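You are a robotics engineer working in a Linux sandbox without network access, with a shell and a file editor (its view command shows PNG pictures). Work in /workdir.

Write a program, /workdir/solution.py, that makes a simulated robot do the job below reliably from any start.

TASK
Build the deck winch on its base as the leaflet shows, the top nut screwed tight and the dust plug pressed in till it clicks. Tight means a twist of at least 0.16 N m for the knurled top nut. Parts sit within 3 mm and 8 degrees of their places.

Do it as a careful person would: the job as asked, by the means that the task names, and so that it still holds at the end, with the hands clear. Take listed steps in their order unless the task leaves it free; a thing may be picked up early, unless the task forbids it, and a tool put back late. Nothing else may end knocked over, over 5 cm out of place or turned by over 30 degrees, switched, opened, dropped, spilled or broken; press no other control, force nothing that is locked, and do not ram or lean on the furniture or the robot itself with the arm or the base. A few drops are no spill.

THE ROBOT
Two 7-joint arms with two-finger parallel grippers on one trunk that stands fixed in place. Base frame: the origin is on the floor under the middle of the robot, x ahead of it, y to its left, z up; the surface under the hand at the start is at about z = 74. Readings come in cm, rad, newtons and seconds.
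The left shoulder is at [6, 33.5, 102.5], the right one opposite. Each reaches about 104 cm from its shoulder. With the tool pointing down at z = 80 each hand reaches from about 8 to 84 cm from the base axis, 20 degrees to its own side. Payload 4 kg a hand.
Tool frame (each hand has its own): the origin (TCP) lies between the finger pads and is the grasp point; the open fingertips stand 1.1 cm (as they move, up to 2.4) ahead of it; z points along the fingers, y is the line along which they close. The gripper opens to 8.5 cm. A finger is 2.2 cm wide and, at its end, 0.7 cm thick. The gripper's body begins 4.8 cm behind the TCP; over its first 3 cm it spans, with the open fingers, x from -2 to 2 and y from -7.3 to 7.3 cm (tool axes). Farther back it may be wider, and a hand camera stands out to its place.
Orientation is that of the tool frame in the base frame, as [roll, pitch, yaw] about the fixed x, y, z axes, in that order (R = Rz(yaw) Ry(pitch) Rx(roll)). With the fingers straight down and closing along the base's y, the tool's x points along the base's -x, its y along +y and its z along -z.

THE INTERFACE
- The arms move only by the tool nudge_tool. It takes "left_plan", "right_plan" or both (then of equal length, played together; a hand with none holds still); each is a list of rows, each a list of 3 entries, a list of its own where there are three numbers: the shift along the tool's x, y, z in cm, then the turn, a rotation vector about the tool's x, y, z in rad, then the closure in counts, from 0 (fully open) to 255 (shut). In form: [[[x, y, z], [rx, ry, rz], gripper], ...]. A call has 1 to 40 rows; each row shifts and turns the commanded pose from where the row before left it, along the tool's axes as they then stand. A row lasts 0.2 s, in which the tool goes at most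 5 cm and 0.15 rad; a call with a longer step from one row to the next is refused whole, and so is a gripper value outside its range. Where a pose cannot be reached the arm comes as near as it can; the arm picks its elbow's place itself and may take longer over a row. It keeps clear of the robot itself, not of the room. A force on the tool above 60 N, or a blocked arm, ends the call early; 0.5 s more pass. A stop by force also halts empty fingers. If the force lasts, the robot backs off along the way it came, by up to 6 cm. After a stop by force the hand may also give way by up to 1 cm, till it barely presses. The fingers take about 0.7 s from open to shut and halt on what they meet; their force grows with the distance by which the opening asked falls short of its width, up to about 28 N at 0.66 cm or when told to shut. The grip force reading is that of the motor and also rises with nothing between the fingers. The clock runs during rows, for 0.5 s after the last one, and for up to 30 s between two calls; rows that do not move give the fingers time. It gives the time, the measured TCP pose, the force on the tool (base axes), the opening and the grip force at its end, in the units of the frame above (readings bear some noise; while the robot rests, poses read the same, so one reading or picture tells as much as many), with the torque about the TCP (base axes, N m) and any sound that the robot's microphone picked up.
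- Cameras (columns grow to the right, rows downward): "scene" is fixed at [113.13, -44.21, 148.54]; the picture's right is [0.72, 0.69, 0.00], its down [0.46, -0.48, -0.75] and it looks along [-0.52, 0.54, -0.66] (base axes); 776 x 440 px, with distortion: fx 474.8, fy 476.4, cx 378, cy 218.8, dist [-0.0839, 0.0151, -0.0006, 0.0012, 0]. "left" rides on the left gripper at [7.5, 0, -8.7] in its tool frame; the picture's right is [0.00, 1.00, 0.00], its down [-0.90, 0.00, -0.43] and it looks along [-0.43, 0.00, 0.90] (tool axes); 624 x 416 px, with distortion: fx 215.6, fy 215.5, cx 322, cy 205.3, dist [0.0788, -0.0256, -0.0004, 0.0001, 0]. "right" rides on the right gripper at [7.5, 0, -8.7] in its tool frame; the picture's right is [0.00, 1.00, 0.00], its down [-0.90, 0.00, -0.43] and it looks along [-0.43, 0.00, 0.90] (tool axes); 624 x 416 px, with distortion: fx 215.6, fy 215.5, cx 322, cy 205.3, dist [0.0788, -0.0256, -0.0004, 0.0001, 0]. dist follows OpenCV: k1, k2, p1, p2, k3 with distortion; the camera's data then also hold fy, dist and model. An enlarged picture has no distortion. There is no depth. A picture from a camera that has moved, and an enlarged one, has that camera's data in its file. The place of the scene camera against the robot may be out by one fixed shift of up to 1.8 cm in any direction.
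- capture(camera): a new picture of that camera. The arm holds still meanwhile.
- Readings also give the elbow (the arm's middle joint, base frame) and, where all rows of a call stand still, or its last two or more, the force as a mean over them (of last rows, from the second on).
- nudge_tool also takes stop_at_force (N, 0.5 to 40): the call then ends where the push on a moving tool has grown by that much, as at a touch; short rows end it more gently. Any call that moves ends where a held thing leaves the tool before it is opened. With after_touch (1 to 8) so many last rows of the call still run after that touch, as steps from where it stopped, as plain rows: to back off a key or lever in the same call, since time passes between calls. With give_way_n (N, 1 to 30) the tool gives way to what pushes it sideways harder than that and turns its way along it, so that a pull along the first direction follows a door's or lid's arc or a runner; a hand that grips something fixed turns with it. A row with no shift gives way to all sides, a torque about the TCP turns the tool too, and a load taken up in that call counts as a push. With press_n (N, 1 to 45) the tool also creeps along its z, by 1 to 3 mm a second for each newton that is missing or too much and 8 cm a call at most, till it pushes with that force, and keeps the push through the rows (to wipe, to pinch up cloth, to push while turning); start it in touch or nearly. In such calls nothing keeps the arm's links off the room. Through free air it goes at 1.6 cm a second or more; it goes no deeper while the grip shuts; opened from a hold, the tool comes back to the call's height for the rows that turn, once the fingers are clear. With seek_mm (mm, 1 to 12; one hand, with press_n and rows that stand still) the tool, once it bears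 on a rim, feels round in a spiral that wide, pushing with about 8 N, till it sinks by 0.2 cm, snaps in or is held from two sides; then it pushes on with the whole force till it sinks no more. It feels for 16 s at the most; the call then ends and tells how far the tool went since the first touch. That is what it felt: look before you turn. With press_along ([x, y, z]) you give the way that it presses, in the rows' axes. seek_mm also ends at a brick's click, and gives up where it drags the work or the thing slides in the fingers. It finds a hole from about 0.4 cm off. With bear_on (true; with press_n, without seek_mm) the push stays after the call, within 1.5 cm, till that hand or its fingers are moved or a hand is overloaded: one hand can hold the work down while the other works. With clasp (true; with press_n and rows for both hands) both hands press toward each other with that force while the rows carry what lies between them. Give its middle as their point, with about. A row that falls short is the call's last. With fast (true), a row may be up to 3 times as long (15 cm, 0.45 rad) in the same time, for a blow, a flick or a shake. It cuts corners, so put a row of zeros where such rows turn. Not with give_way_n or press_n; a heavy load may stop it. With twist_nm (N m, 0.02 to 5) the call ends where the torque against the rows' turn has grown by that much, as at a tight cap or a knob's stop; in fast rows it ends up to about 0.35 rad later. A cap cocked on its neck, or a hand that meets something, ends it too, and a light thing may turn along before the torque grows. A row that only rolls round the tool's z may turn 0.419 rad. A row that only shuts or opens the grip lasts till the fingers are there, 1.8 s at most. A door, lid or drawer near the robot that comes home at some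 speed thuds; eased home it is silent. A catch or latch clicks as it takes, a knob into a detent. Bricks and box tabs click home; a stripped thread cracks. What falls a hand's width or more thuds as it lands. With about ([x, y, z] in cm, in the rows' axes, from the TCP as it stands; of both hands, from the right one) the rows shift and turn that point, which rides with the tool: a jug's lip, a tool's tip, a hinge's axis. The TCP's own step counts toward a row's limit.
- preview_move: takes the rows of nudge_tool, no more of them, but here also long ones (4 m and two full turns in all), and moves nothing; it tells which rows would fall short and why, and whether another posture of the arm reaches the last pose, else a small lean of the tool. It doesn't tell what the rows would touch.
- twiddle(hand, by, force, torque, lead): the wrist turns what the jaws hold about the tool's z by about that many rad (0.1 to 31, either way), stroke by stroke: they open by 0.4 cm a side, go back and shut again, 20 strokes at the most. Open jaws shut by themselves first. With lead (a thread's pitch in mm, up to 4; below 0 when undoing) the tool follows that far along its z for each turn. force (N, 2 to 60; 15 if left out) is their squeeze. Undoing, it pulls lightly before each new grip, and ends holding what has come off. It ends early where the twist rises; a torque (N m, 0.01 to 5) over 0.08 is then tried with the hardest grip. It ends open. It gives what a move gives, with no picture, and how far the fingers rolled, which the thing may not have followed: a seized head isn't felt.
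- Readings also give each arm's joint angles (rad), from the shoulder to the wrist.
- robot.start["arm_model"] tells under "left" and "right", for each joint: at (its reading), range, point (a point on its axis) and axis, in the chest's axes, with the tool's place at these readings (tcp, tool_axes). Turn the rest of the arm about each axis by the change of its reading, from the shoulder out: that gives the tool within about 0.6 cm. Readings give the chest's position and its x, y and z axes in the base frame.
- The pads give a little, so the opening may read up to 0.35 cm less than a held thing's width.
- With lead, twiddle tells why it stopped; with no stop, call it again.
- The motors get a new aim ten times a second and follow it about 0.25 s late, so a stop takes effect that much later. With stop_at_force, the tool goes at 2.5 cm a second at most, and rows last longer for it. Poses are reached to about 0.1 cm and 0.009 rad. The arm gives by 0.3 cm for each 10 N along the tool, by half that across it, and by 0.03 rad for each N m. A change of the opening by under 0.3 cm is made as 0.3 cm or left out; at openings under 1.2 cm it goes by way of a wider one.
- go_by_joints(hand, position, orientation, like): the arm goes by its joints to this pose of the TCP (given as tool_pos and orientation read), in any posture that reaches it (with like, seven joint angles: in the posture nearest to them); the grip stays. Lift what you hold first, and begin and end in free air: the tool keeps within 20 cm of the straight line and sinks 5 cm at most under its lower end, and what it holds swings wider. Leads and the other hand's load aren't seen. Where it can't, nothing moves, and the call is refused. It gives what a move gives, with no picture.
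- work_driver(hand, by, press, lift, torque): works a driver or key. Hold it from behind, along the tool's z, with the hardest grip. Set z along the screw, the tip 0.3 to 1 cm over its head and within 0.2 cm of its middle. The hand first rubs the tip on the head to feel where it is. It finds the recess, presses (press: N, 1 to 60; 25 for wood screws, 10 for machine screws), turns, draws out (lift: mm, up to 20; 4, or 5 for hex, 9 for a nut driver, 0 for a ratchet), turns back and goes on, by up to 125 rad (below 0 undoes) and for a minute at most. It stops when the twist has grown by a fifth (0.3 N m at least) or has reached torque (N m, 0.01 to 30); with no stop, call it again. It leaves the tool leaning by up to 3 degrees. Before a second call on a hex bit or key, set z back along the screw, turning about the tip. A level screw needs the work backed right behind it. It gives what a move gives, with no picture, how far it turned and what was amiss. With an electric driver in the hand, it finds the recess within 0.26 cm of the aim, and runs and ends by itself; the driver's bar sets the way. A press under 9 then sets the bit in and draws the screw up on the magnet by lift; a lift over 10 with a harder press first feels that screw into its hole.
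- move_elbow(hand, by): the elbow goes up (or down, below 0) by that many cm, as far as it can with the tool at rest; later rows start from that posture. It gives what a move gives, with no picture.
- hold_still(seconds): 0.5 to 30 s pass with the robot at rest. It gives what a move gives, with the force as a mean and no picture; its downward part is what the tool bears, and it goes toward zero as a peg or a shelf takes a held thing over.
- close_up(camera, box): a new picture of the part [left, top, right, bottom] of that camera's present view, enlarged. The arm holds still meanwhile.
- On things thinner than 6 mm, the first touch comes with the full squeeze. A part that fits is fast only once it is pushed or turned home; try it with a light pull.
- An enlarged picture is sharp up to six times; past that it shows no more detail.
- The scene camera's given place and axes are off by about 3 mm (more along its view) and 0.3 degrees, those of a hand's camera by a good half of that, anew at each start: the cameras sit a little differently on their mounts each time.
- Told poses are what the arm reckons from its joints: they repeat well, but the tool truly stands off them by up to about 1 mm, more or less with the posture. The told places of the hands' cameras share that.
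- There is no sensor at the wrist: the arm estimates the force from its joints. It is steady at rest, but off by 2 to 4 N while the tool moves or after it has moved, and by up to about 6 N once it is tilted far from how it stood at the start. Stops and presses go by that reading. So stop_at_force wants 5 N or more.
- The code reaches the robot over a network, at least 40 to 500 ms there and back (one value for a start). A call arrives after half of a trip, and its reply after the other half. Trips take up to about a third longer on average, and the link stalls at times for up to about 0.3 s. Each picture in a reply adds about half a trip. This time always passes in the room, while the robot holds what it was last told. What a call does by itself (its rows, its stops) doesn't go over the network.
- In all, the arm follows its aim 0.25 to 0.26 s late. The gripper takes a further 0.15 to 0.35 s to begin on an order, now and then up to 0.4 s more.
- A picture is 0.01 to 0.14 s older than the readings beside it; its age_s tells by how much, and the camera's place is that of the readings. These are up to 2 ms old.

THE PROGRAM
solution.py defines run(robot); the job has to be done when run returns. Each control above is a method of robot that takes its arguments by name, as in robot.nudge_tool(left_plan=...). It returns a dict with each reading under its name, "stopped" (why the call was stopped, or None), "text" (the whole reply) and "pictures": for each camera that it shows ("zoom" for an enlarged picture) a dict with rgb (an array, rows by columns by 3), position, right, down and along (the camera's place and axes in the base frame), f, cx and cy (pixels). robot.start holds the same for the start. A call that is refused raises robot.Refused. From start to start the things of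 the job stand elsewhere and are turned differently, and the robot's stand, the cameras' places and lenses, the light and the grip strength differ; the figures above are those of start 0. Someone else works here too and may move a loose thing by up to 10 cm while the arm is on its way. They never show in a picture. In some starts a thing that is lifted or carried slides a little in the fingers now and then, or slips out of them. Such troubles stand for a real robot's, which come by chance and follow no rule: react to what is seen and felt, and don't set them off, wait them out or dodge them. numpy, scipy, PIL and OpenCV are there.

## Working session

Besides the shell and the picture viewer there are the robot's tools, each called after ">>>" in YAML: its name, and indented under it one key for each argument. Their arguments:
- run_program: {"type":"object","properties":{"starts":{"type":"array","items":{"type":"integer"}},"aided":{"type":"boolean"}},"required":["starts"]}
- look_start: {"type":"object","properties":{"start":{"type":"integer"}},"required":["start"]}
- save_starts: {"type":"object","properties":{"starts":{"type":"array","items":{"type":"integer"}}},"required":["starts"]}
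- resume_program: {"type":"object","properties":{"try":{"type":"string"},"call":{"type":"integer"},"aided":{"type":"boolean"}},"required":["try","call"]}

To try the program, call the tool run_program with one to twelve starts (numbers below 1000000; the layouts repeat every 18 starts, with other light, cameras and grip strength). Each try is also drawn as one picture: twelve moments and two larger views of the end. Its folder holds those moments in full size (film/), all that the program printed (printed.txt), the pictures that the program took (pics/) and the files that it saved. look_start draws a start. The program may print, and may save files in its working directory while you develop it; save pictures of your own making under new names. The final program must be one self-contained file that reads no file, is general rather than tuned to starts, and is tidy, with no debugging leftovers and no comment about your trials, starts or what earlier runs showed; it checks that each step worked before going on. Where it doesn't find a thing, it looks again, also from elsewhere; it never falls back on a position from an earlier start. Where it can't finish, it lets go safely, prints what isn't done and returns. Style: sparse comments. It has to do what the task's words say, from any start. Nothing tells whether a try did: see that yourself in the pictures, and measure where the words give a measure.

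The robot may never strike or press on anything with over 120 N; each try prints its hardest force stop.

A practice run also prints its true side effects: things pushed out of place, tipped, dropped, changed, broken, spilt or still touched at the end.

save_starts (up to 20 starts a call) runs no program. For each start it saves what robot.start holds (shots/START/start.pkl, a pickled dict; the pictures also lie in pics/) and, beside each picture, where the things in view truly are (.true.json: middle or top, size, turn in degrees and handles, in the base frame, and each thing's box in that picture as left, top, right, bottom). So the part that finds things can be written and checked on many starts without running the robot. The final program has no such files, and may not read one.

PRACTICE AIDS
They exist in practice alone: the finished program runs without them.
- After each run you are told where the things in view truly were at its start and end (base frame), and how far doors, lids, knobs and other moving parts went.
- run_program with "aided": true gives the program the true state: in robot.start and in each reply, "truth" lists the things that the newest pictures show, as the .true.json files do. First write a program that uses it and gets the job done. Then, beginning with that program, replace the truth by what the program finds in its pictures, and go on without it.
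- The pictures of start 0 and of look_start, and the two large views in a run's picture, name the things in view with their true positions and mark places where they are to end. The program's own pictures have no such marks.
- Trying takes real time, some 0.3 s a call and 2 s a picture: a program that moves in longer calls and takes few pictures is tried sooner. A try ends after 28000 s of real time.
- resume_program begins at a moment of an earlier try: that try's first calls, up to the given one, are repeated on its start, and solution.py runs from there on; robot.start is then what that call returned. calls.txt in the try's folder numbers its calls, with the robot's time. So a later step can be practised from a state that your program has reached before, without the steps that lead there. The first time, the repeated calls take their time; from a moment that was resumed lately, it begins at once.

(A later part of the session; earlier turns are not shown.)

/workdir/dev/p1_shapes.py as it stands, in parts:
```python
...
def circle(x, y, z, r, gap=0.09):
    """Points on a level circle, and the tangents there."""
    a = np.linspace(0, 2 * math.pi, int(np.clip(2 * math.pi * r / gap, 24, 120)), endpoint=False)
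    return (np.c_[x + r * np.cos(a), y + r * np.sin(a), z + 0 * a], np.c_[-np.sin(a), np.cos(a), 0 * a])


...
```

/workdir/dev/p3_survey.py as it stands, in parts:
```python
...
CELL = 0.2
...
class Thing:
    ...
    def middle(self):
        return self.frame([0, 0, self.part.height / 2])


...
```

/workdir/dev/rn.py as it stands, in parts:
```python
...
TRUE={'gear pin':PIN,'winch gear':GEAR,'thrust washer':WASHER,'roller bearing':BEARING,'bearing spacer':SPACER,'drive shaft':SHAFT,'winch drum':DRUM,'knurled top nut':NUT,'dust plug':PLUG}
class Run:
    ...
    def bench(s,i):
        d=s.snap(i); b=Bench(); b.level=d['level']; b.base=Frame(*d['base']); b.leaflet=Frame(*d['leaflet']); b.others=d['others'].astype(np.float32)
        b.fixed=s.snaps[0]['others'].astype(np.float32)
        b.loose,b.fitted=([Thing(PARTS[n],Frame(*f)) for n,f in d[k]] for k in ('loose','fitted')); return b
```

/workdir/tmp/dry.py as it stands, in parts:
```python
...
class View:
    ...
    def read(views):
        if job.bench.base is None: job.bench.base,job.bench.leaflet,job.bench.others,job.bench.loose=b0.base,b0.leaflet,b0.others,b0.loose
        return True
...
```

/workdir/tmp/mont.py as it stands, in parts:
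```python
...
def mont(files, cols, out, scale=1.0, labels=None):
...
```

```bash
cd /workdir && cat dev/p5_arm.py dev/p6_job.py
```

```text
# ---------------------------------------------------------------- the arms

ALOFT, PARK = 106.0, (42, 47, 60, 0)


class Link:
    """The robot, with its latest readings."""

    def __init__(self, robot):
        self.robot, self.readings = robot, robot.start

    def call(self, control, **arguments):
        reply = getattr(self.robot, control)(**arguments)
        if "left_tool_pos" in reply:
            self.readings = reply
        return reply


class Arm:
    def __init__(self, link, name):
        self.link, self.name, self.side = link, name, SIDE[name]
        self.chain, self.lens = Chain(link.readings, name), link.readings["pictures"][name]
        self.mount, self.calibration = self.told_mount(self.lens), 0.0
        self.closure, self.parked, self.grip = 0, False, None
        self.turned = 0.0, self.joints()[6]
        self.mid_yaw = self.pose()[3] - self.chain.spin * self.joints()[6]

    def reading(self, key):
        return self.link.readings[f"{self.name}_{key}"]

    def joints(self):
        return np.array(self.reading("joint angles"), float)

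    def frame(self):
        roll, pitch, yaw = self.reading("orientation")
        return Frame(self.reading("tool_pos"), rot(EZ * yaw) @ rot(EY * pitch) @ rot(EX * roll))

    def pose(self):
        """The yaw counts whole turns, which the last joint tells."""
        frame, joint = self.frame(), self.joints()[6]
        guess = self.turned[0] + self.chain.spin * (joint - self.turned[1])
        self.turned = guess + wrap(math.atan2(-frame.R[0, 1], frame.R[1, 1]) - guess), joint
        return np.r_[frame.o, self.turned[0], math.atan2(frame.R[2, 0], -frame.R[2, 2])]

    def judge(self, poses, lift):
        """Poses with their yaws in this arm's range, and how awkward each is for it."""
        poses = poses.copy()
        off = wrap(poses[:, 3] - self.mid_yaw)
        poses[:, 3] = self.mid_yaw + off
        span = np.maximum(self.chain.span(poses), self.chain.span(raised(poses, lift)))
        across = -self.side * poses[:, 1]
        cost = (np.maximum(span - 66, 0) ** 2 / 20 + 3 * np.maximum(abs(off) - 2.3, 0) + np.maximum(across, 0) / 15
                + np.maximum(42 - span, 0) / 4)
        return poses, cost + 1000 * ((span > STRETCH - 0.2) | (across > 28))

    def width(self):
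        return float(self.reading("grip_width"))

    def foot(self):
        """Where the foot of the held part is."""
        pose = self.pose()
        return pose[:3] - rot(EZ * pose[3]) @ rot(EY * (pose[4] - self.grip.tilt)) @ self.grip.offset

    def call(self, control, **arguments):
        reply = self.link.call(control, **arguments)
        self.pose()
        if self.grip and ("left the tool" in (reply["stopped"] or "") or self.width() < self.grip.part.width - 0.6):
            part, self.grip = self.grip.part, None
            raise Trouble(f"the {part.name} left the fingers")
        return reply

    def move(self, poses, step=4.0, settle=False, touch=None):
        """Follows poses. With `touch` it ends at a push of so many newtons, and tells whether it did."""
        self.parked = False
        poses = np.r_[[self.pose()], np.reshape(poses, (-1, 5))]
        turn = 0.1 if self.grip else 0.135
        path = resample(poses, step, turn, touch is None)
        if len(path) > 37:
            halves = np.array_split(resample(poses, step, turn, False), 2)
            return self.move(halves[0], step, False, touch) or self.move(halves[1], step, settle, touch)
        rows, frame = [], self.frame()
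        for goal in map(tool_frame, path):
            change, frame = frame.inverse() @ goal, goal
            rows.append([change.o.tolist(), rotvec(change.R).tolist(), self.closure])
        rows += [[[0, 0, 0], [0, 0, 0], self.closure]] * (3 * settle)
        reply = self.call("nudge_tool", **{f"{self.name}_plan": rows}, **({"stop_at_force": touch} if touch else {}))
        if reply["stopped"] and not touch:
            raise Trouble(f"the {self.name} arm was stopped: {reply['stopped']}")
        if not reply["stopped"] and not touch and norm(self.pose()[:3] - path[-1, :3]) > 1.0:
            raise Trouble(f"the {self.name} arm fell short")
        return bool(reply["stopped"])

    def open_to(self, width):
        self.closure = int(np.clip(round((OPEN - width) / 0.0336), 0, 255))

    def jaws(self, width):
        self.open_to(width)
        self.call("nudge_tool", **{f"{self.name}_plan": [[[0, 0, 0], [0, 0, 0], self.closure]]})

    def travel(self, room, goal, opening=None):
        """Goes up and across till the hand is over a pose; empty jaws take their opening on the way."""
        points = bulk(self.width(), self.grip) if opening is None else np.r_[bulk(self.width()), bulk(opening)]
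        way = route(self.chain, self.joints(), room, points, self.pose(), goal)
        if way is None:
            raise Trouble(f"the {self.name} arm has no free way")
        step = 2.5 if self.grip else 4.0
        if way[0][0, 2] > self.pose()[2] + 0.2:
            self.move(way[0][0], step)
        if opening is not None:
            self.open_to(opening)
        self.move(way[0], step, settle=True)

    def told_mount(self, picture):
        axes = np.stack([picture[key] for key in ("right", "down", "along")], 1)
        mount = self.frame().inverse() @ Frame(picture["position"], axes)
        return Frame(mount.o, rot(rotvec(mount.R)))

    def picture(self, point=None, half=None):
        """The whole view, or the part of it that reaches `half` above and below a point in the tool's frame."""
        if point is None:
            return self.link.call("capture", camera=self.name)["pictures"][self.name]
        lens, (x, y, z) = self.lens, self.mount.inverse()(point)
        rows, columns = lens["rgb"].shape[:2]
        bulge = lens["f"] / z * (1 + lens["dist"][0] * (x * x + y * y) / z ** 2)
        size = np.clip(half * lens["f"] / z, rows / 12, rows / 2) * np.array([columns / rows, 1])
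        middle = np.clip([lens["cx"] + bulge * x, lens["cy"] + bulge * y], size, [columns, rows] - size)
        box = [int(round(v)) for v in np.r_[middle - size, middle + size]]
        return self.link.call("close_up", camera=self.name, box=box)["pictures"]["zoom"]

    def look(self, point, half):
        tool = self.frame()
        return View(self.picture(tool.inverse()(point), half), tool @ self.mount, tool, self.width())

    def calibrate(self):
        """Finds where the camera truly sits, from the open pads in its picture."""
        picture = self.picture([0, 0, 0], 4.5)
        mount = self.told_mount(picture)
        view, pads = View(picture, mount), pad_edges(OPEN)
        frame, support = max((fit([view], pads, Frame(mount.R[:, 2] * depth), shifts(*mount.R.T), 0.5)
                              for depth in (-0.6, -0.3, 0, 0.3, 0.6)), key=lambda found: found[1])
        note("calibrate", self.name, frame.o, support)
        if support > self.calibration:
            self.mount, self.calibration = mount.moved(-frame.o), support

    def aloft(self, x, y, yaw, tilt):
        """A pose above all that is on the bench, given for the left arm and mirrored for the right."""
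        return np.array([x, y * self.side, ALOFT, yaw * DEG * self.side, tilt * DEG])

    def park(self, room=None):
        if not self.parked:
            if room is not None:
                self.travel(room, self.aloft(*PARK))
            self.move(self.aloft(*PARK))
            self.parked = True


# ---------------------------------------------------------------- the job

Step = collections.namedtuple("Step", "part y home entry")
# Heights of each part's foot over the bench: when home, and as it begins to enter.
STEPS = [Step(PIN, PIN_CIRCLE, 1.7, DISC), Step(PIN, -PIN_CIRCLE, 1.7, DISC),
         Step(GEAR, PIN_CIRCLE, DISC, 4.2), Step(GEAR, -PIN_CIRCLE, DISC, 4.2),
         Step(WASHER, 0, COLLAR, POST), Step(BEARING, 0, 4.7, POST), Step(SPACER, 0, 6.5, POST),
         Step(BEARING, 0, 7.7, POST), Step(SHAFT, 0, 5.8, POST), Step(DRUM, 0, 2.8, 12.2),
         Step(NUT, 0, 10.5, 12.2), Step(PLUG, 0, 11.5, 12.2)]
NUT_TRAVEL, NUT_PITCH, NUT_TORQUE = 0.6, 2, 0.3
TOUCH = 8
HUNT = [ZERO, ZERO] + [rot(EZ * angle * DEG) @ EX * 0.17 for angle in (0, 180, 120, 300, 240, 60)]
OVERVIEWS = [(45.5, 37, 25, 0), (45.5, 12, 0, 0), (63, 12, 180, 25), (63, 37, 180, 25)]


class Job:
    def __init__(self, robot):
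        self.link, self.bench = Link(robot), Bench()
        self.arms = [Arm(self.link, name) for name in SIDE]
        self.done = 0

    def use(self, arm):
        for other in self.arms:
            if other is not arm:
                other.park(self.bench.room())

    def survey(self):
        known = self.bench.others is not None
        for arm in self.arms:
            arm.park(self.bench.room() if known else None)
        views = []
        for arm in self.arms:
            shots = []
            arm.open_to(OPEN)
            for place in OVERVIEWS:
                arm.move(arm.aloft(*place), settle=True)
                if arm.calibration < 0.58:
                    arm.calibrate()
                shots += [(picture, arm.frame()) for picture in (arm.picture(), arm.picture([0, 0, 40], 20))]
            arm.park()
            views += [View(picture, tool @ arm.mount, tool) for picture, tool in shots]
        if not self.bench.read(views):
            raise GiveUp("the base or the leaflet is not to be seen")
        note("survey", self.bench.base.o, [(t.part.name, t.frame.o.round(1).tolist()) for t in self.bench.loose])

    def inspect(self, point, half):
        """A close picture of a point from straight above, by the arm that is best placed for it."""
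        room, found = self.bench.room(), []
        for arm, yaw, tilt in itertools.product(self.arms, YAWS[::2], np.array([12, 25, 40]) * DEG):
            pose = np.r_[point - attitude(yaw, tilt) @ arm.mount([0, 0, 20]), yaw, tilt]
            pose[2] = max(pose[2], safe_heights(room, bulk(OPEN), pose[None])[0])
            poses, cost = arm.judge(pose[None], 0)
            found.append((cost[0] + 0.3 * (pose[2] - point[2]) + 3 * abs(tilt - 25 * DEG) + arm.parked
                          + 0.2 * abs(poses[0, 3] - arm.pose()[3]), arm, poses[0]))
        for _, arm, pose in sorted(found, key=lambda option: option[0])[:12]:
            if route(arm.chain, arm.joints(), room, bulk(OPEN), arm.pose(), pose):
                self.use(arm)
                arm.travel(room, pose, OPEN)
                return arm.look(point, half)
        raise Trouble("there is no place to look from")

    def gauge_base(self):
        """The base, seen from near by, gives the bench's height."""
        bench = self.bench
        view = self.inspect(bench.base(EZ * DISC), 7.5)
        frame, support = max((fit([view], BASE, bench.base.moved(EZ * z), FLAT + SPIN + shifts(EZ), 0.5)
                              for z in (-0.3, 0, 0.3)), key=lambda found: found[1])
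        note("gauge", frame.o, rotvec(frame.R), support)
        if support > 0.3:
            for thing in bench.loose:
                thing.frame = thing.frame.moved(EZ * (frame.o[2] - bench.level))
            bench.base, bench.level = frame, frame.o[2]

    def take(self, carry):
        arm, thing, part, pose = carry.arm, carry.thing, carry.thing.part, carry.pick.copy()
        note("take", part.name, arm.name, thing.frame.o, "cost", carry.cost, "offset", carry.grip.offset, "tilt", carry.grip.tilt / DEG, "yaws", pose[3] / DEG, carry.put[3] / DEG)
        self.use(arm)
        arm.travel(self.bench.room(thing), pose, part.width + SLACK)
        view = arm.look(thing.middle(), part.radius + 2.5)
        frame, support = fit([view], part, thing.frame, FLAT, 0.7)
        note(" look", frame.o - thing.frame.o, support)
        if support < 0.25:
            self.bench.loose.remove(thing)
            raise Trouble(f"the {part.name} is not where it was")
        pose[:3] += frame.o - thing.frame.o
        thing.frame = frame
        if norm((pose - arm.pose())[:2]) > 0.3:
            arm.move(np.r_[pose[:2], arm.pose()[2], pose[3:]], 1.0)
        arm.move(raised(pose, max(frame(part.cloud)[:, 2].max() - tool_frame(pose)(bulk(part.width))[:, 2].min(), 0) + 0.8), 2.5)
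        touched = arm.move(pose, 0.5, settle=True, touch=TOUCH)
        note(" down", arm.pose() - pose, touched, arm.reading("contact_force"))
        if touched and arm.pose()[2] > pose[2] + 0.3:
            raise Trouble(f"the fingers met something above the {part.name}")
        arm.jaws(SHUT)
        note(" shut", arm.width(), arm.pose() - pose, arm.reading("contact_force"))
        if not -0.45 < arm.width() - part.width < 0.25:
            arm.jaws(part.width + SLACK)
            raise Trouble(f"the jaws did not shut on the {part.name}")
        self.bench.loose.remove(thing)
        lean = pose[4] - carry.grip.tilt
        offset = carry.grip.offset + rot(-EY * lean) @ rot(-EZ * pose[3]) @ (arm.pose() - pose)[:3] * [1, 0, 1]
        arm.grip = Grip(part, arm.pose()[4] - lean, offset)
        arm.move(raised(arm.pose(), 1.5), 0.5)

    def regauge(self, arm, view):
        """Measures how the part sits in the fingers."""
        part, tool = arm.grip.part, arm.frame()
        frame = tool @ arm.grip.held()
        pinch = frame(EZ * np.mean(part.band))
        x, y, z = frame.R.T
        moves = shifts(x, y, z) + [(np.cross(0.2 * y, frame.o - pinch), 0.2 * y)]
        found, support = fit([view], part, frame, moves, 0.35, np.array([0, 0, 1500, 1500.0]), margin=-0.02)
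        note(" hold", frame.inverse()(found.o), rotvec(frame.R.T @ found.R)[1] / DEG, support)
        if support > 0.25:
            lean = rotvec(frame.R.T @ found.R)[1]
            if abs(lean) < 2.5 * DEG:
                found, lean = fit([view], part, frame, moves[:3], 0.35, np.array([0, 0, 1500.0]), margin=-0.02)[0], 0
                note(" hold", frame.inverse()(found.o))
            tilt = arm.grip.tilt - lean
            arm.grip = Grip(part, tilt, -attitude(0, tilt) @ tool.inverse()(found.o))

    def sight(self, arm, view, seat):
        """Where the seat is, as this picture shows the base and what is on it."""
        bench = self.bench
        held = Thing(arm.grip.part, arm.frame() @ arm.grip.held())
        group = Group(bench.base, [Thing(BASE, bench.base)] + bench.fitted, [held])
        frame, support = fit([view], group, bench.base, FLAT + shifts(EZ), 0.3, np.array([0, 0, 1500.0]))
        note(" base", frame.o - bench.base.o, support)
        return seat.foot + (frame.o - bench.base.o) * (support > 0.25)

    def aim(self, arm, foot, yaw):
        """Brings the held part's foot to a point."""
        for _ in range(3):
            arm.move(arm.grip.pose(foot, yaw), 1.0, settle=True)
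            note(" aim", arm.foot() - foot, (arm.pose()[4] - arm.grip.tilt) / DEG)
            if norm((arm.foot() - foot)[:2]) < 0.05:
                break

    def insert(self, carry):
        arm, seat, part, yaw = carry.arm, carry.seat, carry.thing.part, carry.put[3]
        arm.travel(self.bench.room(), carry.put)
        for aside in HUNT:
            arm.move(arm.grip.pose(seat.foot + EZ * (seat.entry + 0.9), yaw), 2.0, settle=True)
            view = arm.look(arm.foot() + EZ * part.height / 3, max(3.4, part.radius + 1.2, part.height / 1.5))
            self.regauge(arm, view)
            foot = self.sight(arm, view, seat)
            self.aim(arm, foot + aside + EZ * (seat.entry + 0.6), yaw)
            touched = arm.move(raised(arm.pose(), foot[2] - arm.foot()[2] - 0.3), 0.4, settle=True, touch=TOUCH)
            above = arm.foot()[2] - foot[2]
            note(" sink", arm.foot() - foot, touched, arm.reading("contact_force"), arm.width())
            if above < min(seat.entry - 0.3, 1.0):
                return
            if abs(above - seat.entry) < 0.8:
                # It stands on the rim, which tells how low it hangs in the fingers.
                arm.grip = Grip(part, arm.grip.tilt, arm.grip.offset + EZ * (above - seat.entry))
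            arm.move(raised(arm.pose(), foot[2] + seat.entry + 0.9 - arm.foot()[2]), 1.0)
        raise Trouble(f"the {part.name} does not go in")

    def set_down(self, arm, foot, pose):
        part = arm.grip.part
        arm.travel(self.bench.room(), pose)
        arm.move(arm.grip.pose(foot + EZ * 1.8, pose[3]), 2.0, settle=True)
        self.regauge(arm, arm.look(arm.foot() + EZ * part.height / 3, max(3.4, part.radius + 1.2, part.height / 1.5)))
        arm.move(arm.grip.pose(foot + EZ * 1.0, pose[3]), 1.0)
        arm.move(arm.grip.pose(foot - EZ * 0.1, pose[3]), 0.3, settle=True, touch=TOUCH - 2)
        thing = Thing(part, Frame(np.r_[arm.foot()[:2], foot[2]]))
        self.let_go(arm)
        self.bench.loose.append(thing)

    def put_aside(self, arm):
        """Stands what the hand holds on a bare place."""
        room, points = self.bench.room(), bulk(arm.width(), arm.grip)
        for spot in free_spots([arm], self.bench, Thing(arm.grip.part, Frame(arm.foot()))):
            poses, costs = arm.judge(np.array([arm.grip.pose(spot, yaw) for yaw in YAWS]), TRAVEL)
            free = free_poses(room, arm.grip, [(spot, YAWS, 0.0)])[0][:, 3]
            costs += 0.3 * abs(poses[:, 3] - arm.pose()[3]) + 20 * ~np.isin(YAWS, free)
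            for pose in poses[np.argsort(costs)[:3]]:
                if route(arm.chain, arm.joints(), room, points, arm.pose(), pose):
                    return self.set_down(arm, spot, pose)
        raise Trouble(f"there is no place for the {arm.grip.part.name}")

    def let_go(self, arm):
        part, arm.grip = arm.grip.part, None
        arm.jaws(part.width + SLACK)
        arm.move(raised(arm.pose(), 2.0), 0.7, settle=True)

    def press_plug(self, arm):
        for force in (16, 10, 10):
            arm.move(raised(arm.pose(), -2.0), 0.2, settle=True, touch=force)
            note(" press", arm.foot(), arm.reading("contact_force"), self.link.readings.get("heard"))
            if self.link.readings.get("heard"):
                return
        raise Trouble("the plug did not click")

    def tighten(self, nut):
        room, grip = self.bench.room(nut), Grip(NUT, 0.0, EZ * (0.3 + tip_ahead(NUT.width)))
        found = []
        for arm in self.arms:
            poses, costs = arm.judge(np.array([grip.pose(nut.frame.o, yaw) for yaw in YAWS]), 2.0)
            costs += 0.5 * abs(poses[:, 3] - arm.mid_yaw) + 0.3 * abs(poses[:, 3] - arm.pose()[3]) + arm.parked
            found += [(cost, arm, pose) for cost, pose in zip(costs, poses)]
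        _, arm, pose = min(found, key=lambda option: option[0])
        self.use(arm)
        arm.travel(room, pose, NUT.width + SLACK)
        arm.move(raised(pose, 1.5), 1.0)
        arm.move(pose, 0.5, settle=True, touch=TOUCH)
        note(" over nut", arm.name, arm.pose() - pose)
        rolled = 0.0
        for _ in range(5):
            reply = arm.call("twiddle", hand=arm.name, by=12.0, force=25, torque=NUT_TORQUE, lead=NUT_PITCH)
            rolled += reply["fingers rolled"]
            note(" twiddle", rolled, reply["stopped"], arm.pose(), reply.get("heard"))
            if "torque asked" in (reply["stopped"] or ""):
                break
        else:
            raise Trouble("the nut does not get tight")
        nut.frame = nut.frame.moved(-EZ * NUT_TRAVEL)
        arm.open_to(arm.width())
        arm.move(raised(arm.pose(), 2.0), 0.7, settle=True)
        return arm

    def check(self, arm, thing):
        view = arm.look(thing.middle(), max(3.4, thing.part.radius + 1.2))
        others = [Thing(BASE, self.bench.base)] + [t for t in self.bench.fitted if t is not thing]
        frame, support = fit([view], Group(thing.frame, [thing], others), thing.frame, FLAT + shifts(EZ), 0.3)
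        note(" check", frame.o - thing.frame.o, support)

    def fit_part(self, step):
        bench, part = self.bench, step.part
        seat = Seat(bench.base([0, step.y, step.home]), step.entry - step.home, part in (WASHER, BEARING, SPACER))
        while True:
            things = [thing for thing in bench.loose if thing.part is part]
            if not things:
                raise Trouble(f"no {part.name} is to be seen")
            carry = first_carry(self.arms, bench, things, seat)
            if carry is None:
                raise Trouble(f"the {part.name} cannot be taken")
            self.take(carry)
            if carry.seat is seat:
                break
            self.set_down(carry.arm, carry.seat.foot, carry.put)
        self.insert(carry)
        arm = carry.arm
        if part is PLUG:
            self.press_plug(arm)
        self.let_go(arm)
        thing = Thing(part, Frame(seat.foot))
        bench.fitted.append(thing)
        if part is NUT:
            arm = self.tighten(thing)
        self.check(arm, thing)

    def recover(self):
        for arm in self.arms:
            if arm.grip:
                self.put_aside(arm)
        self.survey()

    def build(self, step):
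        for attempt in range(4):
            try:
                if attempt:
                    self.recover()
                return self.fit_part(step)
            except (Trouble, self.link.robot.Refused) as trouble:
                print(f"Trouble: {trouble}.")
        raise GiveUp(f"the {step.part.name} could not be fitted")

    def run(self):
        if self.bench.base is None:
            self.survey()
            self.gauge_base()
        for step in STEPS[self.done:]:
            self.build(step)
            self.done += 1
        for arm in self.arms:
            arm.park(self.bench.room())


def run(robot):
    job = Job(robot)
    try:
        job.run()
        print("The winch is built.")
    except GiveUp as reason:
        print(f"Gave up: {reason}.")
```

```bash
cd /workdir && cat dev/hooks.py dev/build.py dev/h_skip.py dev/rn.py
```

```text
import pickle, traceback
np.set_printoptions(precision=2, suppress=True, linewidth=200)
LOG = []
def note(*a):
    print(f"[{len(LOG)}]", *[f"{x:.2f}" if isinstance(x, (float, np.floating)) else x for x in a])
class Logger:
    def __init__(s, robot): s.robot, s.start, s.Refused = robot, robot.start, robot.Refused
    def __getattr__(s, name):
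        def call(**k):
            r = getattr(s.robot, name)(**k)
            LOG.append((name, k, {a: b for a, b in r.items() if a != "pictures"}, {c: {a: b for a, b in p.items() if a != "rgb"} for c, p in r.get("pictures", {}).items()}))
            odd = [a for a in r if "reach" in a or a == "heard"]
            if odd or (r.get("stopped") and "stop_at_force" not in k): note("  *", name, r.get("stopped"), {a: r[a] for a in odd})
            return r
        return call
_run = run
def run(robot):
    try: _run(Logger(robot))
    except Exception: traceback.print_exc(file=__import__("sys").stdout)
    finally:
        pickle.dump(LOG, open("log.pkl", "wb"))
        note("clock", [l[2]["clock"] for l in LOG if "clock" in l[2]][-1:])
SNAPS = []
def snap(job, label):
    b = job.bench
    fr = lambda f: None if f is None else (f.o.copy(), f.R.copy())
    th = lambda ts: [(t.part.name, fr(t.frame)) for t in ts]
    SNAPS.append(dict(call=len(LOG), label=label, done=job.done, level=b.level, base=fr(b.base), leaflet=fr(b.leaflet),
                      others=None if b.others is None else b.others.astype(np.float16), loose=th(b.loose), fitted=th(b.fitted),
                      arms=[dict(mount=fr(a.mount), calibration=a.calibration, closure=a.closure, parked=a.parked, turned=a.turned, mid_yaw=a.mid_yaw,
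                                 grip=a.grip and (a.grip.part.name, a.grip.tilt, a.grip.offset)) for a in job.arms]))
def _snapped(name):
    inner = getattr(Job, name)
    def method(s, *a):
        snap(s, name)
        return inner(s, *a)
    setattr(Job, name, method)
for _n in ("fit_part", "recover"): _snapped(_n)
_run2 = run
def run(robot):
    try: _run2(robot)
    finally:
        import gzip
        st = {k: v for k, v in robot.start.items() if k != "pictures"}
        st["pictures"] = {c: {a: b for a, b in p.items() if a != "rgb"} for c, p in robot.start.get("pictures", {}).items()}
        pickle.dump((st, SNAPS), gzip.open("snaps.pkl.gz", "wb"))
import glob, sys, re
src = "".join(open(f).read() for f in sorted(glob.glob('/workdir/dev/p[0-9]_*.py')))
if 'final' in sys.argv: src = "".join(l for l in src.splitlines(True) if not l.lstrip().startswith('note('))
else: src += open('/workdir/dev/hooks.py').read() + "".join(open(f).read() for f in sys.argv[1:])
compile(src, 'solution.py', 'exec'); open('/workdir/solution.py', 'w').write(src); print(len(src.splitlines()), 'lines')
def _build(s, step):
    for attempt in range(4):
        try:
            if attempt: s.recover()
            return s.fit_part(step)
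        except (Trouble, s.link.robot.Refused) as trouble:
            note("TROUBLE", trouble)
            if "to be seen" in str(trouble) and attempt: break
    note("SKIPPED", step.part.name)
Job.build = _build
"""access to a dev run: snapshots and views by call number"""
exec(open('/workdir/dev/off.py').read())
import gzip
PARTS={p.name:p for p in COUNTS}
TRUE={'gear pin':PIN,'winch gear':GEAR,'thrust washer':WASHER,'roller bearing':BEARING,'bearing spacer':SPACER,'drive shaft':SHAFT,'winch drum':DRUM,'knurled top nut':NUT,'dust plug':PLUG}
class Run:
    def __init__(s,name):
        s.dir='/workdir/runs/'+name; s.log=pickle.load(open(s.dir+'/log.pkl','rb')); s.start,s.snaps=pickle.load(gzip.open(s.dir+'/snaps.pkl.gz'))
        files=sorted(f for f in glob.glob(s.dir+'/pics/*.png') if not f.split('/')[-1].startswith('000')); s.file={}; s.last={}; last=None
        for i,(n,k,r,p) in enumerate(s.log,1):
            if 'left_tool_pos' in r: last=r
            if p: s.file[i]=files.pop(0)
            s.last[i]=last
        s.mount={h:Frame(*a['mount']) for h,a in zip(SIDE,s.snaps[-1]['arms'])}
        import os
        s.notes=open(s.dir+('/notes.txt' if os.path.exists(s.dir+'/notes.txt') else '/printed.txt')).read().splitlines()
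    def view(s,i):
        h=s.log[i-1][1]['camera']; r=s.last[i]; tool=Frame(r[h+'_tool_pos'],euler(r[h+'_orientation']))
        return View(load(s.file[i][:-4]),tool@s.mount[h],tool,r[h+'_grip_width'])
    def truth(s,i,part=None): return [t for t in s.log[i-1][2].get('truth',[]) if part is None or TRUE.get(t['name']) is part]
    def snap(s,i): return [d for d in s.snaps if d['call']<=i][-1]
    def bench(s,i):
        d=s.snap(i); b=Bench(); b.level=d['level']; b.base=Frame(*d['base']); b.leaflet=Frame(*d['leaflet']); b.others=d['others'].astype(np.float32)
        b.fixed=s.snaps[0]['others'].astype(np.float32)
        b.loose,b.fitted=([Thing(PARTS[n],Frame(*f)) for n,f in d[k]] for k in ('loose','fitted')); return b
```

View /workdir/start0/pics/000_scene.png

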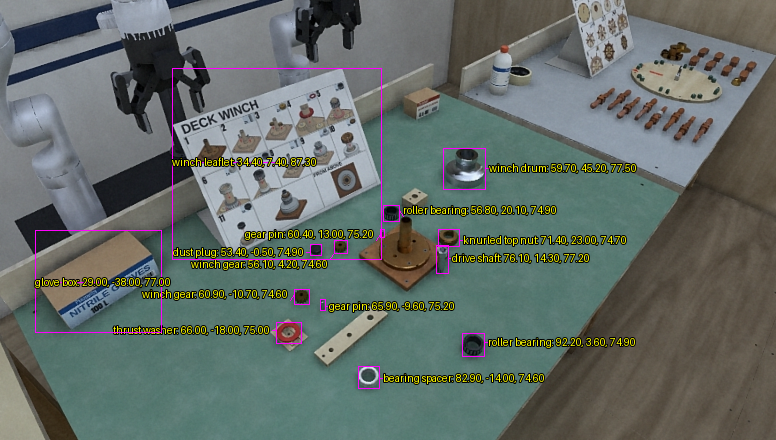

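```bash
cd /workdir && ls runs | tail -20; cat dev/off.py; cat tmp/dry.py; cat tmp/lg.py; cat tmp/pk.py; cat tmp/mont.py; nproc; free -g
```

```text
020_start29
020_start30
020_start31
020_start32
020_start33
020_start34
020_start35
021_start1
022_start0
022_start10
022_start12
022_start14
022_start16
022_start17
022_start3
022_start4
022_start5
022_start6
022_start7
022_start8
import glob, json, pickle, sys, time
sys.path.insert(0,'/workdir/tmp'); sys.path.insert(0,'/workdir/dev')
for _f in sorted(glob.glob('/workdir/dev/p[0-9]_*.py')): exec(compile(open(_f).read(),_f,'exec'))
from meas import load
def note(*a): print(*a)
from mont import mont
np.set_printoptions(precision=3, suppress=True, linewidth=170)
def euler(o): return rot(EZ*o[2])@rot(EY*o[1])@rot(EX*o[0])
_a=np.array([-.4302,0,.9027]); _a/=norm(_a)
def nominal(h): return Frame([7.507,0,-8.709 if h=='left' else -8.752],np.stack([EY,np.cross(_a,EY),_a],1))
def shots(run):
    log=pickle.load(open(run+'/log.pkl','rb')); files=sorted(glob.glob(run+'/pics/*.png'))[3:]; out=[]; last=None
    for n,k,r,p in log:
        if 'left_tool_pos' in r: last=r
        if p:
            h=k['camera']; f=files.pop(0)
            out.append(dict(h=h,pic=load(f[:-4]),box=k.get('box'),tool=None if h=='scene' else Frame(last[h+'_tool_pos'],euler(last[h+'_orientation'])),w=last.get(h+'_grip_width'),f=f))
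    return out
def overlay(v,shape,frame,margin=0.06,gamma=1,col=(0,0,255),im=None,k=1):
    if im is None: im=cv2.resize(cv2.cvtColor((255*(np.clip(v.rgb,0,255)/255)**gamma).astype(np.uint8),cv2.COLOR_RGB2BGR),None,fx=k,fy=k,interpolation=cv2.INTER_CUBIC)
    P=frame(shape.edges(frame.inverse()(v.camera.o))[0]); P=P[v.sees(P,margin)]
    for u in (v.pixels(P)+.5)*k-.5: cv2.circle(im,(int(round(u[0])),int(round(u[1]))),1,col,-1)
    return im
RUNS={int(d.split('start')[1])%18:d for d in glob.glob('/workdir/runs/007_*')+glob.glob('/workdir/runs/019_*')+glob.glob('/workdir/runs/020_*')}
def truth(s):
    T={}
    for f in glob.glob(f'/workdir/shots/{s%18}/pics/*.true.json'):
        for t in json.load(open(f))['things']: T[(t['name'],tuple(t['centre']))]=t
    return list(T.values())
def bgr(v,gamma=1): return cv2.cvtColor((255*(np.clip(v.rgb,0,255)/255)**gamma).astype(np.uint8),cv2.COLOR_RGB2BGR)
def survey_views(s):
    S=shots(RUNS[s]); M={}; V=[]
    for sh in S:
        if sh['box'] and sh['box'][1]==190:
            m=nominal(sh['h']); v=View(sh['pic'],m,None)
            fr,sup=max([fit([v],pad_edges(OPEN),Frame(m.R[:,2]*d),shifts(*m.R.T),0.5) for d in (-.6,-.3,0,.3,.6)],key=lambda a:a[1])
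            M[sh['h']]=m.moved(-fr.o)
    for sh in S:
        if not(sh['box'] and sh['box'][1]>150):
            v=View(sh['pic'],sh['tool']@M[sh['h']],sh['tool']); v.h=sh['h']; V.append(v)
    return V
"""kinematic dry run of the whole job: no pictures, no contacts"""
exec(open('/workdir/tmp/mock.py').read().split("STEPS=[")[0])
from scipy.spatial.transform import Rotation as Rot
VERB=False
def note(*a):
    if VERB or str(a[0]).startswith('take'): print('  ',*[round(x,2) if isinstance(x,float) else x for x in a])
class Dry:
    class Refused(Exception): pass
    def __init__(s,st):
        s.start=st; s.r={k:v for k,v in st.items() if k not in('pictures','arm_model')}; s.chain={h:Chain(st,h) for h in SIDE}; s.n=0; s.clock=0; s.script={}; s.held={h:0 for h in SIDE}
        s.q={h:np.array(st[h+'_joint angles'],float) for h in SIDE}; s.maxsw=0
        for h in SIDE: s.put(h)
    def put(s,h):
        f=s.chain[h].forward(s.q[h])[0]; s.r[h+'_joint angles']=s.q[h].copy(); s.r[h+'_tool_pos']=f.o; s.r[h+'_orientation']=Rot.from_matrix(f.R).as_euler('xyz')
    def reply(s,**k): s.n+=1; return dict(s.r,**dict(dict(stopped=None),**k))
    def nudge_tool(s,stop_at_force=None,**plans):
        extra={}
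        for key,rows in plans.items():
            if not key.endswith('_plan'): continue
            h=key[:-5]; c=s.chain[h]; goal=c.forward(s.q[h])[0]; assert 1<=len(rows)<=40,len(rows); s.clock+=0.7+0.2*len(rows)
            for sh,tu,g in rows:
                assert norm(sh)<=5 and norm(tu)<=0.15,(sh,tu)
                goal=goal@Frame(sh,rot(tu))
                for _ in range(4):
                    tool,P,A=c.forward(s.q[h]); J=np.r_[np.cross(A,tool.o-P).T/100,A.T]
                    s.q[h]=s.q[h]+J.T@np.linalg.solve(J@J.T+1e-6*np.eye(6),np.r_[(goal.o-tool.o)/100,rotvec(goal.R@tool.R.T)])
                if (s.q[h]<c.low).any() or (s.q[h]>c.high).any(): print('   JOINT LIMIT',h,s.q[h])
            w=OPEN-g*0.0336
            if g==255:
                if not s.held[h] and len(rows)==1:
                    t=min(s.job.bench.loose+s.job.bench.fitted,key=lambda t:norm(t.middle()-goal.o)); s.held[h]=t.part.width*(norm(t.middle()-goal.o)<8)
                w=s.held[h]
            else: s.held[h]=0
            s.r[h+'_grip_width']=w; s.put(h)
            if stop_at_force and stop_at_force>12:
                extra['heard']='snap'
        return s.reply(**extra)
    def twiddle(s,**k): return s.reply(**{'stopped':'the twist at the wrist rose to the torque asked for','fingers rolled':18.9})
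    def capture(s,camera,**k): return s.reply(pictures={camera:s.start['pictures'][camera],'zoom':s.start['pictures'][camera]})
    close_up=capture
    def hold_still(s,**k): return s.reply()
class View:
    def __init__(s,*a,**k): pass
def fit(views,shape,frame,*a,**k): return frame,0.6
Arm.calibrate=lambda s:None
def dry(s,prepare=None):
    robot=Dry(pickle.load(open(f'/workdir/shots/{s}/start.pkl','rb'))); job=robot.job=Job(robot); b0=bench(s)
    def read(views):
        if job.bench.base is None: job.bench.base,job.bench.leaflet,job.bench.others,job.bench.loose=b0.base,b0.leaflet,b0.others,b0.loose
        return True
    job.bench.read=read
    if prepare: prepare(job,robot)
    t=time.time(); job.run(); print('layout',s,'calls',robot.n,'clock',round(robot.clock),'cpu',round(time.time()-t,1))
if __name__=='__main__':
    def prep(job,robot):
        ins=job.insert; n=[0]
        def insert(c):
            n[0]+=1
            if n[0] in (2,7): raise Trouble('test')
            ins(c)
        job.insert=insert
    for s in map(int,sys.argv[1:]): dry(s,prep)
import pickle, sys, numpy as np
np.set_printoptions(precision=2,suppress=True,linewidth=200)
def show(run,a,b,names=()):
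    log=pickle.load(open(f'/workdir/runs/{run}/log.pkl','rb')); t=None
    for i,(n,k,r,p) in enumerate(log,1):
        c=r.get('clock')
        if a<=i<=b:
            h='left' if 'left_plan' in k or k.get('hand',k.get('camera'))=='left' else 'right'
            if c is not None: print(i,n[:5],h[0],len(k.get(h+'_plan',[])),f"t{c:.1f}(+{c-t:.1f})",np.array(r[h+'_tool_pos']),'w',r[h+'_grip_width'],'F',np.array(r.get(h+'_mean force',r[h+'_contact_force'])).round(1),(r['stopped'] or '')[:42],r.get('heard') or '',{x:y for x,y in r.items() if 'short' in x or 'reach' in x or 'short' in str(y) and x!='text'} or '')
            else: print(i,n[:5],h[0],[(x['name'][-7:],x['centre'],x['tilt']) for x in r.get('truth',[]) if any(m in x['name'] for m in names)])
        if c: t=c
if __name__=='__main__': show(sys.argv[1],int(sys.argv[2]),int(sys.argv[3]),sys.argv[4:])
import pickle,glob
def pic(run,call):
    log=pickle.load(open(f'/workdir/runs/{run}/log.pkl','rb')); files=sorted(glob.glob(f'/workdir/runs/{run}/pics/*.png'))[3:]
    return files[sum(bool(l[3]) for l in log[:call])-1]
if __name__=='__main__':
    import sys; print(*[pic(*(lambda a:(a[0],int(a[1])))(x.split(':'))) for x in sys.argv[1:]])
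import cv2, numpy as np, sys
def mont(files, cols, out, scale=1.0, labels=None):
    ims=[cv2.imread(f) if isinstance(f,str) else f for f in files]
    ims=[cv2.resize(i,None,fx=scale,fy=scale,interpolation=cv2.INTER_AREA if scale<1 else cv2.INTER_CUBIC) for i in ims]
    h=max(i.shape[0] for i in ims); w=max(i.shape[1] for i in ims)
    rows=(len(ims)+cols-1)//cols
    M=np.zeros((rows*h,cols*w,3),np.uint8)
    for k,i in enumerate(ims):
        r,c=divmod(k,cols); M[r*h:r*h+i.shape[0],c*w:c*w+i.shape[1]]=i
        if labels: cv2.putText(M,str(labels[k]),(c*w+4,r*h+16),cv2.FONT_HERSHEY_SIMPLEX,0.5,(0,255,255),1)
    cv2.imwrite(out,M)
if __name__=="__main__":
    mont(sys.argv[4:],int(sys.argv[2]),sys.argv[1],float(sys.argv[3]),[f.split('/')[-1] for f in sys.argv[4:]])
2
               total        used        free      shared  buff/cache   available
Mem:               3           0           3           0           0           3
Swap:              0           0           0
```

```bash
cd /workdir && cat > tmp/t40.py <<'E'
exec(open('/workdir/dev/rn.py').read())
import re, collections
seen=set()
for n in ('022_start7','022_start12'):
    R=Run(n)
    for i,(c,k,r,p) in enumerate(R.log,1):
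        for t in r.get('truth',[]):
            if t.get('tilt',0)>20 and t['name'] in TRUE and (n,t['name']) not in seen:
                seen.add((n,t['name'])); print(n,i,{a:b for a,b in t.items() if a!='box'})
S=collections.defaultdict(list)
for d in sorted(glob.glob('/workdir/runs/022_*')):
    cur=None
    for l in open(d+'/printed.txt'):
        m=re.match(r'\[\d+\] take (.*?) (left|right)',l)
        if m: cur=m.group(1)
        if ' look [' in l: S[cur].append(float(l.split()[-1]))
for k,v in S.items(): print(k,np.sort(v)[:5],np.median(v))
E
python3 tmp/t40.py; grep -h " sink" runs/022_start3/printed.txt | head -14; cat tmp/mock.py | head -30
```

```text
022_start7 41 {'name': 'gear pin', 'centre': [59.4, -8.9, 77.1], 'size': [0.8, 0.8, 2.5], 'yaw': -29.0, 'tilt': 90, 'foot_top_z': [76.7, 77.5]}
022_start7 228 {'name': 'thrust washer', 'centre': [63.9, 6.8, 76.6], 'size': [4.4, 4.4, 0.4], 'yaw': 9.0, 'tilt': 145, 'foot_top_z': [74.9, 78.3]}
022_start7 237 {'name': 'roller bearing', 'centre': [43.1, 7.9, 75.9], 'size': [3.6, 3.6, 1.8], 'yaw': -67.0, 'tilt': 86, 'foot_top_z': [73.5, 78.2]}
022_start12 60 {'name': 'gear pin', 'centre': [38.6, 7.1, 74.4], 'size': [0.8, 0.8, 2.5], 'yaw': 75.0, 'tilt': 90, 'foot_top_z': [74.0, 74.9]}
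022_start12 358 {'name': 'dust plug', 'centre': [53.7, 15.6, 74.9], 'size': [2.5, 2.5, 1.8], 'yaw': 27.0, 'tilt': 49, 'foot_top_z': [73.0, 76.8]}
gear pin [0.51 0.52 0.57 0.6  0.62] 0.67
gear [0.35 0.35 0.36 0.37 0.38] 0.42
thrust washer [0.5  0.58 0.59 0.6  0.62] 0.64
roller bearing [0.41 0.43 0.47 0.5  0.51] 0.54
bearing spacer [0.56 0.63 0.64 0.65 0.68] 0.72
drive shaft [0.49 0.51 0.55 0.56 0.56] 0.5700000000000001
drum [0.58 0.58 0.6  0.61 0.62] 0.635
top nut [0.66 0.67 0.67 0.67 0.68] 0.7
dust plug [0.27 0.31 0.37 0.54 0.64] 0.69
[46]  sink [0.05 0.   0.14] True [0.9, -0.5, 2.8] 0.81
[62]  sink [ 0.02 -0.02  0.14] True [-0.4, -0.6, 3.0] 0.81
[82]  sink [ 0.01  0.03 -0.02] False [-0.8, 1.9, 3.2] 2.77
[101]  sink [ 0.07 -0.05 -0.06] False [0.5, -0.3, 4.2] 2.74
[119]  sink [ 0.    0.05 -0.06] False [0.2, 1.3, 2.6] 4.40
[137]  sink [ 0.06  0.05 -0.05] False [-0.6, -0.7, 7.1] 3.48
[154]  sink [-0.   -0.   -0.12] False [0.2, -3.9, 4.6] 3.40
[172]  sink [ 0.05 -0.05 -0.  ] False [-0.5, 1.0, 3.1] 3.51
[193]  sink [-0.    0.    0.01] False [-1.1, -0.6, 5.9] 2.15
[210]  sink [ 0.06 -0.04 -0.05] True [0.2, 0.2, -0.7] 5.74
[226]  sink [0.08 0.07 0.01] False [0.3, 1.2, 4.7] 4.33
[250]  sink [ 0.06 -0.04 -0.09] False [-0.9, 1.8, 1.2] 2.48
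exec(open('/workdir/dev/off.py').read())
PARTS={p.name:p for p in COUNTS}
def bench(s):
    d=pickle.load(open('/workdir/tmp/benches.pkl','rb'))[s]; b=Bench(); b.base=Frame(*d['base']); b.leaflet=Frame(*d['leaflet']); b.others=d['others']
    b.loose=[Thing(PARTS[n],Frame(o)) for n,o in d['loose']]; return b
class L:
    def __init__(s,st): s.readings=dict(st)
def put_arm(arm,q):
    f=arm.chain.forward(q)[0]; from scipy.spatial.transform import Rotation as Rot
    r=arm.link.readings; r[arm.name+'_joint angles']=q; r[arm.name+'_tool_pos']=f.o; r[arm.name+'_orientation']=Rot.from_matrix(f.R).as_euler('xyz'); arm.pose()
def swivel(arm):
    p=arm.chain.forward(arm.joints())[1]; u=(p[5]-p[1])/norm(p[5]-p[1]); e=p[3]-p[1]; e-=u*(e@u); up=EZ-u*u[2]; return round(math.degrees(math.atan2(np.cross(up,e)@u,up@e)))*-arm.side
STEPS=[(PIN,(0,3.1,1.7),1.6),(PIN,(0,-3.1,1.7),1.6),(GEAR,(0,3.1,2.7),2.1),(GEAR,(0,-3.1,2.7),2.1),(WASHER,(0,0,4.3),7.5),(BEARING,(0,0,4.7),7.1),(SPACER,(0,0,6.5),5.3),(BEARING,(0,0,7.7),4.1),(SHAFT,(0,0,5.8),6),(DRUM,(0,0,2.8),10.4),(NUT,(0,0,9.9),3.3),(PLUG,(0,0,11.4),1.8)]
def park(arm): return np.array([42,47*arm.side,106,arm.side*60*DEG,0])
def go(arm,room,pts,goal):
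    r=route(arm.chain,arm.joints(),room,pts,arm.pose(),goal)
    if r is None: print('   NO ROUTE',arm.name,arm.pose(),goal); return 0
    put_arm(arm,r[1]); return r[0][:,2].max()
if __name__=='__main__':
  for s in map(int,sys.argv[1:]) if len(sys.argv)>1 else range(18):
    b=bench(s); link=L(pickle.load(open(f'/workdir/shots/{s}/start.pkl','rb'))); arms=[Arm(link,h) for h in SIDE]
    for a in arms: go(a,b.room(),bulk(OPEN),park(a)); a.parked=True
    print('layout',s,b.base.o)
    for part,foot,lift in STEPS:
      seat=Seat(b.base(foot),lift-1,part in (WASHER,BEARING,SPACER))
      for _ in range(3):
        t=time.time(); c=first_carry(arms,b,[th for th in b.loose if th.part is part],seat); t=time.time()-t
        if not c:
            th=[t for t in b.loose if t.part is part][0]; print('  !!',part.name,th.frame.o,round(t,1))
        else:
```

```bash
cd /workdir && cat > tmp/t41.py <<'E'
exec(open('/workdir/dev/rn.py').read())
ims=[]
for n in ('022_start14','022_start12','022_start7'):
    R=Run(n)
    for k in (0,-1):
        d=R.snaps[k]; b=R.bench(d['call'])
        w=[f for nme,f in R.snaps[0]['loose'] if nme=='thrust washer'][0]
        print(n,k,w[0],b.level)
        h=b.others; im=cv2.applyColorMap(np.uint8(np.clip(h/4,0,1)**.7*255),cv2.COLORMAP_JET); im[h==0]=30
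        for t in b.loose: cv2.circle(im,tuple(int(v) for v in ((t.middle()[:2]-b.raster.low)/CELL)[::-1]),int(t.part.radius/CELL),(255,255,255),1)
        c=((b.base.o[:2]-b.raster.low)/CELL).astype(int); cv2.rectangle(im,(c[1]-35,c[0]-35),(c[1]+35,c[0]+35),(0,128,255),1)
        ims.append(im)
mont(ims,2,'tmp/m.png',0.8)
E
python3 tmp/t41.py
```

```text
022_start14 0 [ 66.036 -17.903  74.817] 74.01695192284866
022_start14 -1 [ 66.036 -17.903  74.817] 74.01695192284866
022_start12 0 [58.832 23.043 74.832] 74.03237214521802
022_start12 -1 [58.832 23.043 74.832] 74.03237214521802
022_start7 0 [63.827 18.035 74.841] 74.04055320260298
022_start7 -1 [63.827 18.035 74.841] 74.04055320260298
```

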